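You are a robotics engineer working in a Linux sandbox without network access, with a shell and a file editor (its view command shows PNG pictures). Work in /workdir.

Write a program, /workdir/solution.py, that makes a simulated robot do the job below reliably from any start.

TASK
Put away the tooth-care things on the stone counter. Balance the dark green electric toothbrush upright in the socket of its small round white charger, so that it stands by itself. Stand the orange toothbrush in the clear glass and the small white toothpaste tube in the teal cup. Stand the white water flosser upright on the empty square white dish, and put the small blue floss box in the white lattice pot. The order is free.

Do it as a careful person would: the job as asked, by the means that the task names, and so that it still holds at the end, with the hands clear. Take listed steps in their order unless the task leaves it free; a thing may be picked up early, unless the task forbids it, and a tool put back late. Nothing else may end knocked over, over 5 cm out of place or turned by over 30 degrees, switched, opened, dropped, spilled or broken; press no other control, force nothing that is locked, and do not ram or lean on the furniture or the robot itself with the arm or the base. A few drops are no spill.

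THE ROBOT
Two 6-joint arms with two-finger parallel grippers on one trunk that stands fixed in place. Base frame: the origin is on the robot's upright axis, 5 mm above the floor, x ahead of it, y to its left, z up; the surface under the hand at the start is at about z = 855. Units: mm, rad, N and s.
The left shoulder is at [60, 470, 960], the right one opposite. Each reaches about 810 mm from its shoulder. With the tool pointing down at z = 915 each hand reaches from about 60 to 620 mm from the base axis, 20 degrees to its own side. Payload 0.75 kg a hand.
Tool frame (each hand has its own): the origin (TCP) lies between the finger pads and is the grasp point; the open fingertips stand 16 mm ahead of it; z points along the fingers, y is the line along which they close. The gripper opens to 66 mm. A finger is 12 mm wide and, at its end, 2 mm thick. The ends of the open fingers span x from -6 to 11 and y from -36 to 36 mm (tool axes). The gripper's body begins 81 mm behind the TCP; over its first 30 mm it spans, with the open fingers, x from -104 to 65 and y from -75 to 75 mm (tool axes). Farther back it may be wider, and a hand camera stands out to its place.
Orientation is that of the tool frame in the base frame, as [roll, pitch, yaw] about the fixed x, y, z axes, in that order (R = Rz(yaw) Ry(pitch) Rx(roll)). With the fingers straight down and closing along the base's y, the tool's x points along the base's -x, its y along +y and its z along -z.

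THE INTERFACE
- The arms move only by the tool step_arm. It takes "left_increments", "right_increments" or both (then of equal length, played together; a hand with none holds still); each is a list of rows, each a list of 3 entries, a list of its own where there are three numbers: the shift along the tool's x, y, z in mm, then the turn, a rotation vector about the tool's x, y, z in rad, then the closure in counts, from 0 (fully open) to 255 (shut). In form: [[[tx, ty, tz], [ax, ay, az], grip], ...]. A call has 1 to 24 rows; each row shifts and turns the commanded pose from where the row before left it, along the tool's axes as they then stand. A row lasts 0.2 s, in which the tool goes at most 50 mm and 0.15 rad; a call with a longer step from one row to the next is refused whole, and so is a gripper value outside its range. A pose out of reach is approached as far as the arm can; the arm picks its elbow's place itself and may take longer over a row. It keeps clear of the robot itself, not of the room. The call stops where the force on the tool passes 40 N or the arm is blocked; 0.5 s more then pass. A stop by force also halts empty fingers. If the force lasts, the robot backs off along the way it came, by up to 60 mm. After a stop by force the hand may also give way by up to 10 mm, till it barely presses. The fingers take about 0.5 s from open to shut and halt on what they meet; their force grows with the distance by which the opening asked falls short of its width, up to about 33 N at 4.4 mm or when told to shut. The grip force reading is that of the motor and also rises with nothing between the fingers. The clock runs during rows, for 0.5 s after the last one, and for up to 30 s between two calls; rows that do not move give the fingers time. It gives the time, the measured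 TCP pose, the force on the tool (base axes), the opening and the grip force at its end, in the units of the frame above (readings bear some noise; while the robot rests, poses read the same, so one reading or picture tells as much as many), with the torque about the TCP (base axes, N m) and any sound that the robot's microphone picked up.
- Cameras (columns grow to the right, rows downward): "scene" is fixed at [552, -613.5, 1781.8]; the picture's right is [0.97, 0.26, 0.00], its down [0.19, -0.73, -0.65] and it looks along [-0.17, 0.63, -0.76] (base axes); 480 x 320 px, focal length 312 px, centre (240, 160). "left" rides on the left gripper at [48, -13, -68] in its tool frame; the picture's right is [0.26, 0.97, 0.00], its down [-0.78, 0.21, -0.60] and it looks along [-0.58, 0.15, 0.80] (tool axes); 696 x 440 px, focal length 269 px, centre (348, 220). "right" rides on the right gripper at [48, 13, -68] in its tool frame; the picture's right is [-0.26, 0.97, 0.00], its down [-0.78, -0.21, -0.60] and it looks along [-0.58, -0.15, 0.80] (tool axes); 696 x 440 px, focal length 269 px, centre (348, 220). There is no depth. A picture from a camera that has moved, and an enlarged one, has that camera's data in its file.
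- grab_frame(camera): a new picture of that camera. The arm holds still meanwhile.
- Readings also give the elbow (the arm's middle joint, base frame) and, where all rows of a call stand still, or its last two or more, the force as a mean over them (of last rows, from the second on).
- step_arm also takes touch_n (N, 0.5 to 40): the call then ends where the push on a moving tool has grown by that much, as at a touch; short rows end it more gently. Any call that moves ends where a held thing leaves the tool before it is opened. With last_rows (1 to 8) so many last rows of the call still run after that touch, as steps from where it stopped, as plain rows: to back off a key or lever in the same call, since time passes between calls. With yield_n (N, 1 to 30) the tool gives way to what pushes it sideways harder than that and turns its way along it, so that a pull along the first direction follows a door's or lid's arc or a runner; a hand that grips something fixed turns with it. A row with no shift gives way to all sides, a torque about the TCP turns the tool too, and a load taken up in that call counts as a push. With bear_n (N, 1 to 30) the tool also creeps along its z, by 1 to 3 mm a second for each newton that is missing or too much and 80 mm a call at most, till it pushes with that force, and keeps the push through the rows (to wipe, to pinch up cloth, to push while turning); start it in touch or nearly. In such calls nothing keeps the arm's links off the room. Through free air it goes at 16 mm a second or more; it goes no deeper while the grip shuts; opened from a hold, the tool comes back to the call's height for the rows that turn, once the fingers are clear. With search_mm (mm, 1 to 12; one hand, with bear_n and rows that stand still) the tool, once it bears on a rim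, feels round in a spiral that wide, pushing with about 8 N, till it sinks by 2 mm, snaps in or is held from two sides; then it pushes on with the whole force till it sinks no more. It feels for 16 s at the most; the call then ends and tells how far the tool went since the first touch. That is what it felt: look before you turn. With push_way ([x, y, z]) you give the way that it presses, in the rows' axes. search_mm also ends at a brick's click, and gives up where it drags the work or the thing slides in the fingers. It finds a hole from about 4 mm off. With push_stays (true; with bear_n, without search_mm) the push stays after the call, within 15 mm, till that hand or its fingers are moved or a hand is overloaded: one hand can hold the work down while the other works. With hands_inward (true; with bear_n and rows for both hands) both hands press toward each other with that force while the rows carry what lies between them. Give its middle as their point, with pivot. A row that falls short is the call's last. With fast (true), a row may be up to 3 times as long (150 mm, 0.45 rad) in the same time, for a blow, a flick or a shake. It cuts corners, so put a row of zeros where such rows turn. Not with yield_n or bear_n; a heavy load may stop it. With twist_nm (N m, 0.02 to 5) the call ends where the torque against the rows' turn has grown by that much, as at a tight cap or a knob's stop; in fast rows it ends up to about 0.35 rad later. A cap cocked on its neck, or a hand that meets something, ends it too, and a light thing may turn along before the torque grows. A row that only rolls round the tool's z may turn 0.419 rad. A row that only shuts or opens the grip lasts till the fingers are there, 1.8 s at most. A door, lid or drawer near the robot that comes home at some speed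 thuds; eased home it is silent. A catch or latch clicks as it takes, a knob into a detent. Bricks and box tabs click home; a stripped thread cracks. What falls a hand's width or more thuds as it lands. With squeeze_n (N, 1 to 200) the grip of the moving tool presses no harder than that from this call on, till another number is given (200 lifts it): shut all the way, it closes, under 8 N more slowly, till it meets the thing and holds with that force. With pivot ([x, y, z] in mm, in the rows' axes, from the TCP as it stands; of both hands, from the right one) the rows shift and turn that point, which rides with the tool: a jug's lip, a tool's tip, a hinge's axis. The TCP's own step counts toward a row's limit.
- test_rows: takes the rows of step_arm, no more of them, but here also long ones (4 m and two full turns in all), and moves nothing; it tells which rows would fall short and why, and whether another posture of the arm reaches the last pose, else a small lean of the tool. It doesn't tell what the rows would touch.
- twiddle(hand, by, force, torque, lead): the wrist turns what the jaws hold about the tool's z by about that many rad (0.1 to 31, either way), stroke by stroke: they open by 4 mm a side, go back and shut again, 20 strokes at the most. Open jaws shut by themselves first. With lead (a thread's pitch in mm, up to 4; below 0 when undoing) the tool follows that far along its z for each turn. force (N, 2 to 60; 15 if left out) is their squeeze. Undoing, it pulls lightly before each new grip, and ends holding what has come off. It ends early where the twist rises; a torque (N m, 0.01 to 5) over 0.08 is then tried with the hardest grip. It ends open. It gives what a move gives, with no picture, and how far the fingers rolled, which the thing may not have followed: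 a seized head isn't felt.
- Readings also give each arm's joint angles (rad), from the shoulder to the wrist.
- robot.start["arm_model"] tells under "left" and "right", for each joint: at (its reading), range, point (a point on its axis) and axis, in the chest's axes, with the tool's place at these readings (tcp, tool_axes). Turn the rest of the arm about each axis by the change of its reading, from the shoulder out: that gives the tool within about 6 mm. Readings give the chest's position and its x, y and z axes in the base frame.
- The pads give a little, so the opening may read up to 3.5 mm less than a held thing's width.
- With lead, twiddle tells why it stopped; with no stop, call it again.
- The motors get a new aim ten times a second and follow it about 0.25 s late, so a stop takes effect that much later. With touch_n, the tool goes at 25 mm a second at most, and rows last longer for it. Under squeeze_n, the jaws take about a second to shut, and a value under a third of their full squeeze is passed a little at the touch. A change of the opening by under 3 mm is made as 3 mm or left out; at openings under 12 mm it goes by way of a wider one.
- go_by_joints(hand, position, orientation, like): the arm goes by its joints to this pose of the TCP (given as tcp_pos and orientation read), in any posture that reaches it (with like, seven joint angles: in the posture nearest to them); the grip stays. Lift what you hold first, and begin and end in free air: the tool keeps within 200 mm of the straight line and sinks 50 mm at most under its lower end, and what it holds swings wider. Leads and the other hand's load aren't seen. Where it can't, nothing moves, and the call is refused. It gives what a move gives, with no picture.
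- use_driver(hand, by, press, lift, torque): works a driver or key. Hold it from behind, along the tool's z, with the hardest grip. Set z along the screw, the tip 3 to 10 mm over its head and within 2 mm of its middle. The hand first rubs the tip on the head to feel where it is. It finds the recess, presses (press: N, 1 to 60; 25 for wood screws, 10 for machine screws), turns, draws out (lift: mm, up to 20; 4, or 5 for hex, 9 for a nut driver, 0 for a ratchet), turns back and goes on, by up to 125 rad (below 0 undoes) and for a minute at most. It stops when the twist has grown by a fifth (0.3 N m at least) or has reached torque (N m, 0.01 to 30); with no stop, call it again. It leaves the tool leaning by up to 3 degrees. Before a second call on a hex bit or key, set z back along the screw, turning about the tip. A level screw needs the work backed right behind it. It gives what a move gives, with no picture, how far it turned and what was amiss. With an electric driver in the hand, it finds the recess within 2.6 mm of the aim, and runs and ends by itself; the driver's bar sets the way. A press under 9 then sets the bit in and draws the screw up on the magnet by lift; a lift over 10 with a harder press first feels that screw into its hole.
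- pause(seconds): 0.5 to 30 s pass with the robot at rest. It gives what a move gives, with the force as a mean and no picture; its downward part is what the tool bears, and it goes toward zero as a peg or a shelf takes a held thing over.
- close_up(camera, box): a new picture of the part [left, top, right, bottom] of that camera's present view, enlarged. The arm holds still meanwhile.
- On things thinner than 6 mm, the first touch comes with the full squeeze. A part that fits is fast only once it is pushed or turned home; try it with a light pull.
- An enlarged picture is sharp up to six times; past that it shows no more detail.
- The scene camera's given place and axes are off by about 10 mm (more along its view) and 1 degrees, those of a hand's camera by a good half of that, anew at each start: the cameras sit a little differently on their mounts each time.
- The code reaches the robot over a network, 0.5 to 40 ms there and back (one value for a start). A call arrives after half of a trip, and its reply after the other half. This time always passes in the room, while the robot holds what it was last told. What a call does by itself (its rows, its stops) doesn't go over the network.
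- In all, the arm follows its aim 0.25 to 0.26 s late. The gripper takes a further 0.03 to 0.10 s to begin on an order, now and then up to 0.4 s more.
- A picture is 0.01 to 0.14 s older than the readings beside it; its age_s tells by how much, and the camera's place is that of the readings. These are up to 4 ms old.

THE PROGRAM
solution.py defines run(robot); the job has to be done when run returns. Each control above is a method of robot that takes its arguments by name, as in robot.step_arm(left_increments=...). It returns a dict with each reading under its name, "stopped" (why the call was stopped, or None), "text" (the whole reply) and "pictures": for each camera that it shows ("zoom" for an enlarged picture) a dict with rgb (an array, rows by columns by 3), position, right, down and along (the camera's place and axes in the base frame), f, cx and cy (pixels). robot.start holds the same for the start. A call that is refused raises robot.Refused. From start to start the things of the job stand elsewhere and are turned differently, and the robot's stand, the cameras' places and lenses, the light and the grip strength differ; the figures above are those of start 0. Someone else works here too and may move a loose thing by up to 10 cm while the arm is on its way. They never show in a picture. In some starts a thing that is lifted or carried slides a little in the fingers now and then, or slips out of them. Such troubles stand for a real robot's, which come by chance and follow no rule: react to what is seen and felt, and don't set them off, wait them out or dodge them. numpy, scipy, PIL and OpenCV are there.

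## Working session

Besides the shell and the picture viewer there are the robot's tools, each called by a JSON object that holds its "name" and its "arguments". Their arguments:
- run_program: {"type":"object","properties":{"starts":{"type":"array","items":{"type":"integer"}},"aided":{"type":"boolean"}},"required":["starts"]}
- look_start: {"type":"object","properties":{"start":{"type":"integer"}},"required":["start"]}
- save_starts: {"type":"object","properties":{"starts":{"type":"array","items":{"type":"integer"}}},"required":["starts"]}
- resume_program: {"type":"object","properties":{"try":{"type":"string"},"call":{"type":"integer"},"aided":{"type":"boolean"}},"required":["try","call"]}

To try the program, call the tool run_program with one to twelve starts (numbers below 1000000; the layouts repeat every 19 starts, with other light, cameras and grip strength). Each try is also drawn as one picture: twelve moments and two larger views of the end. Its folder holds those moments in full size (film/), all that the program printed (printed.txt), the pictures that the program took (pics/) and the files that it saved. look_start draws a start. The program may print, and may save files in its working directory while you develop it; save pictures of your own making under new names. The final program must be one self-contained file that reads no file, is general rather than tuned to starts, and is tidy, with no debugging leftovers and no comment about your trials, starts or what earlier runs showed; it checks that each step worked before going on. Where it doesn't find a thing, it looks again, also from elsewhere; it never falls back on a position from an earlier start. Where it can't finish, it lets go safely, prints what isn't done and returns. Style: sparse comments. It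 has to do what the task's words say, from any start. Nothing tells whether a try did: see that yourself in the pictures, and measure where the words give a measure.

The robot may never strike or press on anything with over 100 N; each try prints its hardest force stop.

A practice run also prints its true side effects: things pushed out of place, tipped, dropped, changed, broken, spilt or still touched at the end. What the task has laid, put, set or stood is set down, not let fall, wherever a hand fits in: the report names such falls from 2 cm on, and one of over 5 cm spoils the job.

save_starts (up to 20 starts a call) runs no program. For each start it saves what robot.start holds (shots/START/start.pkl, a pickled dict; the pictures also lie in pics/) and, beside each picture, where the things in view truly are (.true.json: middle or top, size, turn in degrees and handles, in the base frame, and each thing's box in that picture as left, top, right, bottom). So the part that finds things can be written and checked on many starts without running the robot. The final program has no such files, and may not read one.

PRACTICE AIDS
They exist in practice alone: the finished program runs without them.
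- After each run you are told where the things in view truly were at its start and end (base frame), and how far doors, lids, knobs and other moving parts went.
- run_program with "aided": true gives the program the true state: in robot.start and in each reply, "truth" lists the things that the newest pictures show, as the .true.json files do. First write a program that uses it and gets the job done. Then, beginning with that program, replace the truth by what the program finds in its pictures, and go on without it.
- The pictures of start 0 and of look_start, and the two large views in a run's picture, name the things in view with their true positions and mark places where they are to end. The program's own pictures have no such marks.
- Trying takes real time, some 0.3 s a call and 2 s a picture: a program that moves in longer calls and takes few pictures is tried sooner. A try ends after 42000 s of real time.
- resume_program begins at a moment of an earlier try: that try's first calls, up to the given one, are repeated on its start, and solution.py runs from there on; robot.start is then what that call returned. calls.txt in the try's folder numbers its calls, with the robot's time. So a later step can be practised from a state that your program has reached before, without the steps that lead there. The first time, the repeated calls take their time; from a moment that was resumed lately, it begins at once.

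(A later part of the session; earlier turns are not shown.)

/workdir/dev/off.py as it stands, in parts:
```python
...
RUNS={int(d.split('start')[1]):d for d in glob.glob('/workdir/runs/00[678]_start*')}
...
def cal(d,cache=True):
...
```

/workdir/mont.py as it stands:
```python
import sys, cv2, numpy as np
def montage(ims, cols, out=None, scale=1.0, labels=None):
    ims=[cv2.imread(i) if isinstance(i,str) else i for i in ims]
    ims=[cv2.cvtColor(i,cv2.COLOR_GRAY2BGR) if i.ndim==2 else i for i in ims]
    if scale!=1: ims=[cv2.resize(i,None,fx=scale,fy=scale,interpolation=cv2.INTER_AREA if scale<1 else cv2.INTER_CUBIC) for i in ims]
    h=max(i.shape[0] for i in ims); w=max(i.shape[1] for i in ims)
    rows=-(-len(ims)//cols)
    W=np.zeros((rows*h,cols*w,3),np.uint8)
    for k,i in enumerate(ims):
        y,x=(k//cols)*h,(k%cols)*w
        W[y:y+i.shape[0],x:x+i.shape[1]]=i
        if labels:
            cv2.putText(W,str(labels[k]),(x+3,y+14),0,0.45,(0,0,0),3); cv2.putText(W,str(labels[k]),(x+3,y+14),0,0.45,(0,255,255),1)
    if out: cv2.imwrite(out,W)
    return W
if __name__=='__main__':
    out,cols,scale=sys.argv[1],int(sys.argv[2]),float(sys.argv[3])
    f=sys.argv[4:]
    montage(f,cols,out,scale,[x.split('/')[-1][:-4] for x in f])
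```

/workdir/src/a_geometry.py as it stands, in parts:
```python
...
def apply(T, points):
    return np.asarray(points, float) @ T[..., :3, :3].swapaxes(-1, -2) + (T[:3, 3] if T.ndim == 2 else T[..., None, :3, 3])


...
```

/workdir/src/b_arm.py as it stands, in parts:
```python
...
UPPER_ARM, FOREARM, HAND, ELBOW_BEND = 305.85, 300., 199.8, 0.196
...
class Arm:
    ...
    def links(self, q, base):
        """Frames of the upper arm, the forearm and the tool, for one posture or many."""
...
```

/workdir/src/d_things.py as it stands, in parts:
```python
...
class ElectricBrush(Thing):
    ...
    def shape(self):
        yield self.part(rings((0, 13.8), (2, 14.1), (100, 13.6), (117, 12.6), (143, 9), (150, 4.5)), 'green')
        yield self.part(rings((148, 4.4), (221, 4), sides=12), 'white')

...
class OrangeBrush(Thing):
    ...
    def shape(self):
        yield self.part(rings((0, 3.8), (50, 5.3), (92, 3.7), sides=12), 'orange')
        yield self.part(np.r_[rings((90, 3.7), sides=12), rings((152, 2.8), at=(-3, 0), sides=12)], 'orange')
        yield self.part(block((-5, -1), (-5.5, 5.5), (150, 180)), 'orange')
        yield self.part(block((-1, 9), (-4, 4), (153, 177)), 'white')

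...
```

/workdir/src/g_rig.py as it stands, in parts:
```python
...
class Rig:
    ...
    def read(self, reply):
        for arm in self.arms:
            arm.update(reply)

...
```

View /workdir/v/a.png

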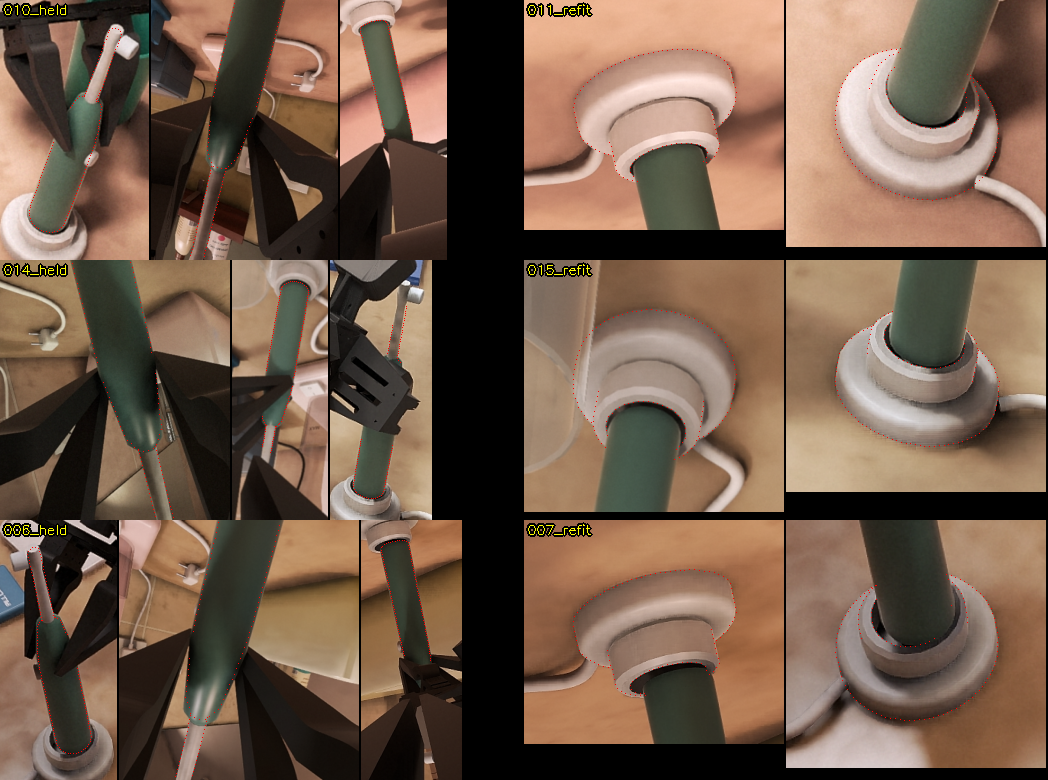

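```bash
cd /workdir && cat > dev/t23.py <<'E'
exec(open('/workdir/dev/off.py').read())
import re
tr,arms,*_=cal(RUNS[19]); A={a.name[0]:a for a in arms}
rows=[]
for f in [f for p in sys.argv[1:] for f in glob.glob('runs/%s*/log.txt'%p)]:
    last={}
    for l in open(f):
        if '   play' not in l: continue
        n,k=l.split('play')[1].split()[:2]; pos,err,jerr,lead,drag,q=[np.array(x.split(),float) for x in re.findall(r'\[(.*?)\]',l)][:6]; w=float(l.split()[-1]); q/=100
        if n in last and int(k)>2: rows.append((n,q,q-last[n],np.r_[lead,-jerr[3:]],drag,w))
        last[n]=q
def feats(n,q):
    a=A[n]; out=[]
    def hs(q):
        u,f,t=a.links(q,np.eye(4)); return np.array([f[2,3],apply(t,[0,0,-HAND])[2],t[2,2]*100,t[2,0]*100,t[2,3]])
    return np.array([(hs(q+1e-4*e)-hs(q))/1e-4 for e in np.eye(6)])
for j in range(6):
    X=[];Y=[]
    for n,q,dq,lead,drag,w in rows:
        s=np.sign(dq[j])
        if abs(dq[j])<.025 or (j<3 and s!=drag[j]): continue
        F=feats(n,q)[j]; fl=float(32<w<34.5); el=float(25<w<27.5)
        g=F[1] if j<3 else F[2]
        X.append([1,s,*(F[:4]/100),s*abs(g)/100,fl*F[4]/100,fl*s*abs(F[4])/100,el*F[4]/100]);Y.append(lead[j])
    X=np.array(X);Y=np.array(Y)
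    r=least_squares(lambda c:np.r_[X@c-Y,c*.3],np.zeros(X.shape[1]),loss='soft_l1',f_scale=3)
    print(j,len(Y),dict(zip('1 s elbow wrist tz tx s*g fl fl*s el'.split(),r.x.round(2).tolist())),'sd',(1.48*np.median(abs(X@r.x-Y))).round(1))
E
python3 dev/t23.py 010; for s in 26 ; do echo == $s; grep -v "   play\|   view" runs/010_start$s/log.txt | awk '/toothpaste/{p=1} p{print}' | cut -d' ' -f4- | tr -s ' ' | cut -c1-160; done
```

```text
0 71 {'1': 0.2, 's': 1.66, 'elbow': 0.0, 'wrist': 0.0, 'tz': 0.0, 'tx': 0.0, 's*g': 0.0, 'fl': 0.0, 'fl*s': 0.0, 'el': 0.0} sd 3.6
1 109 {'1': -7.33, 's': 9.44, 'elbow': 8.11, 'wrist': -1.42, 'tz': -0.1, 'tx': 0.83, 's*g': 2.38, 'fl': 1.18, 'fl*s': 0.34, 'el': 1.69} sd 5.7
2 121 {'1': -12.72, 's': -2.05, 'elbow': -0.0, 'wrist': -4.44, 'tz': 0.3, 'tx': -6.57, 's*g': 3.69, 'fl': -0.21, 'fl*s': 0.66, 'el': -2.08} sd 4.1
3 90 {'1': -3.68, 's': 2.53, 'elbow': -0.0, 'wrist': -0.0, 'tz': 0.43, 'tx': -6.46, 's*g': 2.21, 'fl': -0.25, 'fl*s': -2.43, 'el': 3.25} sd 8.9
4 127 {'1': -2.62, 's': 4.69, 'elbow': -0.0, 'wrist': -0.0, 'tz': -5.26, 'tx': 1.72, 's*g': -1.69, 'fl': -2.41, 'fl*s': -1.5, 'el': 7.53} sd 4.9
5 98 {'1': 2.7, 's': 3.14, 'elbow': 0.0, 'wrist': 0.0, 'tz': 0.0, 'tx': 14.45, 's*g': 0.0, 'fl': 0.0, 'fl*s': 0.0, 'el': 0.0} sd 7.9
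== 26
refit #17 toothpaste tube [328.7 127.2 898.3] moved [ 0. 0.1 -0.4] 0.5° lean 0.0 foot 0.7 0.81 2.46 | true [ 0.7 0.2 -0.7] 0 855.00
refit #18 toothpaste tube [328.8 127.1 898.2] moved [ 0.1 -0.1 -0.1] 0.4° lean 0.0 foot 0.6 0.82 2.34 | true [ 0.8 0.1 -0.8] 0 855.00
gripped 5.90 7
held #19 toothpaste tube [328.9 123.5 925. ] moved [-0. -0.7 0.4] 1.6° lean 1.2 foot 27.2 0.78 2.22 | true [ 0.9 -0.5 -1. ] 2 882.00
held #20 toothpaste tube [ 534.4 205.2 1013.8] moved [ 0.3 -0.4 -0.7] 1.0° lean 1.1 foot 116.0 0.75 1.71 | true [ 1.4 0.2 -1.2] 2 971.00
refit #21 teal cup [533.7 207.3 904.9] moved [1.1 1.5 0.4] 0.0° lean 0.0 foot 1.6 0.78 2.34 | true [ 1.7 1.3 -0.1] 0 855.00
miss 108.61 [ 0.5 -2.9 2. ]
held #22 toothpaste tube [ 534.9 207.3 1013.8] moved [-0.1 -0.1 -0.1] 0.9° lean 0.5 foot 116.1 0.76 1.71 | true [ 1.9 -0.7 -1.2] 1 971.00
refit #23 teal cup [533.8 207.2 905.2] moved [ 0.1 -0.1 0.3] 0.0° lean 0.0 foot 1.9 0.80 2.33 | true [1.8 1.2 0.2] 0 855.00
miss 108.61 [ 0.9 -0.1 1.7]
held #24 toothpaste tube [ 534.3 207.4 1000.5] moved [-0.1 0.1 -0.3] 1.0° lean 0.4 foot 102.8 0.75 1.82 | true [ 1.3 0.4 -1.5] 1 958.00
refit #25 teal cup [533.8 207.3 905.3] moved [0. 0.1 0.1] 0.0° lean 0.0 foot 2.0 0.79 2.26 | true [1.8 1.3 0.3] 0 855.00
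miss 98.61 [ 0.5 -0.2 -1.7]
held #26 toothpaste tube [533.4 207.8 913.4] moved [-1.1 0.7 1.6] 1.4° lean 1.4 foot 15.6 0.70 0.43 | true [0.4 0.8 0.4] 0 870.00
refit #27 teal cup [531.8 206.1 905.9] moved [-2. -1.3 0.6] 0.0° lean 0.0 foot 2.5 0.78 1.74 | true [-0.2 0.1 0.9] 0 855.00
miss 8 [0.5 1.5 1.3]
down [-1.1 -1.8 -0.2]
after #28 toothpaste tube [533.1 203.3 904.1] moved [ 2.2 -1.1 0.2] 0.9° lean 0.5 foot 6.4 0.78 0.95 | true [1.1 0.3 1.1] 0 859.00
refit #29 floss box [400.5 430.9 864.2] moved [ 0.3 -1.1 0.4] 0.2° lean 0.0 foot 1.2 0.75 2.13 | true [2.5 0.9 3.2] 0 855.00
refit #30 floss box [400.5 431. 864.2] moved [0. 0.1 0. ] 0.3° lean 0.0 foot 1.2 0.73 2.00 | true [2.5 1. 3.2] 0 855.00
gripped 41.60 40.79
held #31 floss box [401.1 431.9 888.4] moved [-0.5 0.7 0.8] 1.9° lean 1.7 foot 24.8 0.83 1.52 | true [2.1 0.9 3.4] 1 879.00
held #32 floss box [442. 318.1 973.1] moved [ 0.1 0.1 -0.5] 1.8° lean 46.8 foot 98.0 0.81 1.58 | true [-0. 0.1 3.1] 43 951.00
refit #33 lattice pot [441.6 319.3 896.1] moved [ 0. 0.1 -0.3] 0.0° lean 0.0 foot -0.2 0.75 2.18 | true [0.6 0.3 0.1] 0 855.00
miss 46.47 [ 0.6 -1.2 0. ]
held #34 floss box [442.3 318.7 963.3] moved [-0.1 -0.5 0.2] 1.4° lean 45.8 foot 88.0 0.79 1.56 | true [ 0.3 -0.3 3.3] 41 941.00
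refit #35 lattice pot [441.7 319.3 896.1] moved [0. 0. 0.] 0.0° lean 0.0 foot -0.2 0.73 2.14 | true [0.7 0.3 0.1] 0 855.00
miss 36.47 [ 0.7 -0.8 0.1]
held #36 floss box [442.8 319.4 933.3] moved [ 0.3 0.2 -0.7] 3.4° lean 41.6 foot 59.0 0.70 1.45 | true [-0.2 0.4 2.3] 40 912.00
refit #37 lattice pot [441.8 319.4 896. ] moved [ 0.1 0.1 -0.2] 0.0° lean 0.0 foot -0.3 0.73 2.07 | true [ 0.8 0.4 -0. ] 0 855.00
miss 8 [ 0.6 0.1 -1.6]
down [-0.6 0. -3.2]
after #38 floss box [441. 320.7 922.8] moved [-0.2 1.2 -0.6] 4.5° lean 40.8 foot 48.4 0.02 2.25 | true [-1. 2.7 57.8] 0 859.00
refit #39 orange toothbrush [392.5 -6.1 860.2] moved [ 0.3 -1.1 0.2] 2.0° lean 89.8 foot -0.5 0.80 2.51 | true [1.5 0.9 0.2] 6 853.00
refit #40 orange toothbrush [392.4 -5.7 860.3] moved [-0.1 0.5 0.1] 1.1° lean 89.9 foot -0.3 0.80 2.16 | true [1.4 1.3 0.3] 6 853.00
gripped 5.20 7.00
held #41 orange toothbrush [391.7 -6.7 886.8] moved [-0. 0.4 0.9] 1.9° lean 89.6 foot 26.1 0.56 1.46 | true [ 2.7 2.3 -0.2] 6 881.00
held #42 orange toothbrush [ 440.7 182.8 1056.7] moved [0.1 1.2 0.7] 2.9° lean 20.2 foot 117.2 0.71 1.34 | true [ 1.7 -0.2 2.7] 70 967.00
refit #43 glass [424.1 165.9 905. ] moved [ 0.4 -0.1 0.2] 0.0° lean 0.0 foot -0.2 0.61 1.97 | true [ 1.1 -0.1 0. ] 0 855.00
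miss 112.39 [-2.9 3. 1.1]
held #44 orange toothbrush [ 442.3 181.1 1056.4] moved [ 0.1 -0.3 -0.1] 1.0° lean 19.8 foot 116.6 0.71 1.34 | true [2.3 0.1 2.4] 70 967.00
refit #45 glass [424.1 165.8 905.2] moved [ 0. -0.1 0.1] 0.0° lean 0.0 foot -0.0 0.60 1.97 | true [ 1.1 -0.2 0.2] 0 855.00
miss 112.39 [ 1.2 -0.4 0.3]
held #46 orange toothbrush [ 441.1 180.6 1045.9] moved [0. 0.2 0.1] 0.2° lean 19.8 foot 106.0 0.73 1.39 | true [ 2.1 -0.4 2.9] 70 956.00
refit #47 glass [424.1 165.7 905.3] moved [ 0. -0.1 0.1] 0.0° lean 0.0 foot 0.1 0.58 1.94 | true [ 1.1 -0.3 0.3] 0 855.00
miss 102.39 [-0.2 -0.6 -0.3]
held #48 orange toothbrush [440.4 180.3 950.9] moved [-0.1 -0.2 -0.6] 0.3° lean 19.8 foot 11.1 0.65 1.71 | true [1.4 0.3 1.9] 71 862.00
refit #49 glass [424.1 165.8 905.1] moved [-0. 0.1 -0.1] 0.0° lean 0.0 foot -0.1 0.53 1.56 | true [ 1.1 -0.2 0.1] 0 855.00
miss 8 [-1.1 -0.7 -0.8]
down [1.5 0.3 2.9]
after #50 orange toothbrush [441.5 181.9 946.8] moved [-0.5 1.3 -0.2] 11.6° lean 20.2 foot 7.1 0.45 2.02 | true [3.5 1.9 6.8] 61 858.00
refit #51 water flosser [ 453.7 -297.1 972.9] moved [-0. -0. 0.2] 0.4° lean 0.0 foot 0.4 0.73 2.08 | true [ 1.7 -0.1 -0.1] 0 855.00
refit #52 water flosser [ 453.8 -297.1 973. ] moved [0.1 0. 0.1] 0.2° lean 0.0 foot 0.5 0.71 1.90 | true [ 1.8 -0.1 0. ] 0 855.00
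gripped 33.50 33.00
held #53 water flosser [ 454. -296.2 994. ] moved [0.9 0.4 0.2] 1.1° lean 1.1 foot 20.8 0.76 1.15 | true [2. 0.8 0. ] 1 876.00
held #54 water flosser [ 474.4 -90.3 1001.7] moved [-0.6 -0.3 0.1] 1.0° lean 0.5 foot 28.8 0.66 1.04 | true [0.4 0.7 0.7] 0 883.00
refit #55 dish [474.3 -87.3 859.9] moved [-0.7 0.6 -0.9] 0.4° lean 0.0 foot 1.0 0.79 1.24 | true [0.3 0.7 0.9] 0 855.00
miss 25.00 [ 0.2 -0.8 0.2]
held #56 water flosser [475.4 -88.7 991.4] moved [ 0.1 -0.3 -0.2] 0.2° lean 0.3 foot 18.6 0.65 1.02 | true [0.4 0.3 0.4] 0 873.00
refit #57 dish [474.2 -87.3 859.7] moved [-0.1 -0. -0.2] 0.2° lean 0.0 foot 0.7 0.80 1.22 | true [0.2 0.7 0.7] 0 855.00
miss 15.00 [1.8 0.3 0.1]
held #58 water flosser [474.5 -88.5 984. ] moved [-0.2 0.4 -0.4] 0.0° lean 0.1 foot 11.4 0.69 1.01 | true [0.5 0.5 0. ] 0 866.00
refit #59 dish [474.3 -87.5 859.5] moved [ 0.1 -0.2 -0.2] 0.0° lean 0.0 foot 0.6 0.76 1.21 | true [0.3 0.5 0.5] 0 855.00
miss 8 [ 0.6 -0.1 -0.1]
down [0.7 0.8 1.1]
after #60 water flosser [474.9 -88.3 976.7] moved [ 0.1 0.4 -0.5] 1.3° lean 0.4 foot 4.0 0.70 1.97 | true [ 0.9 0.7 -0.3] 0 859.00
end
```

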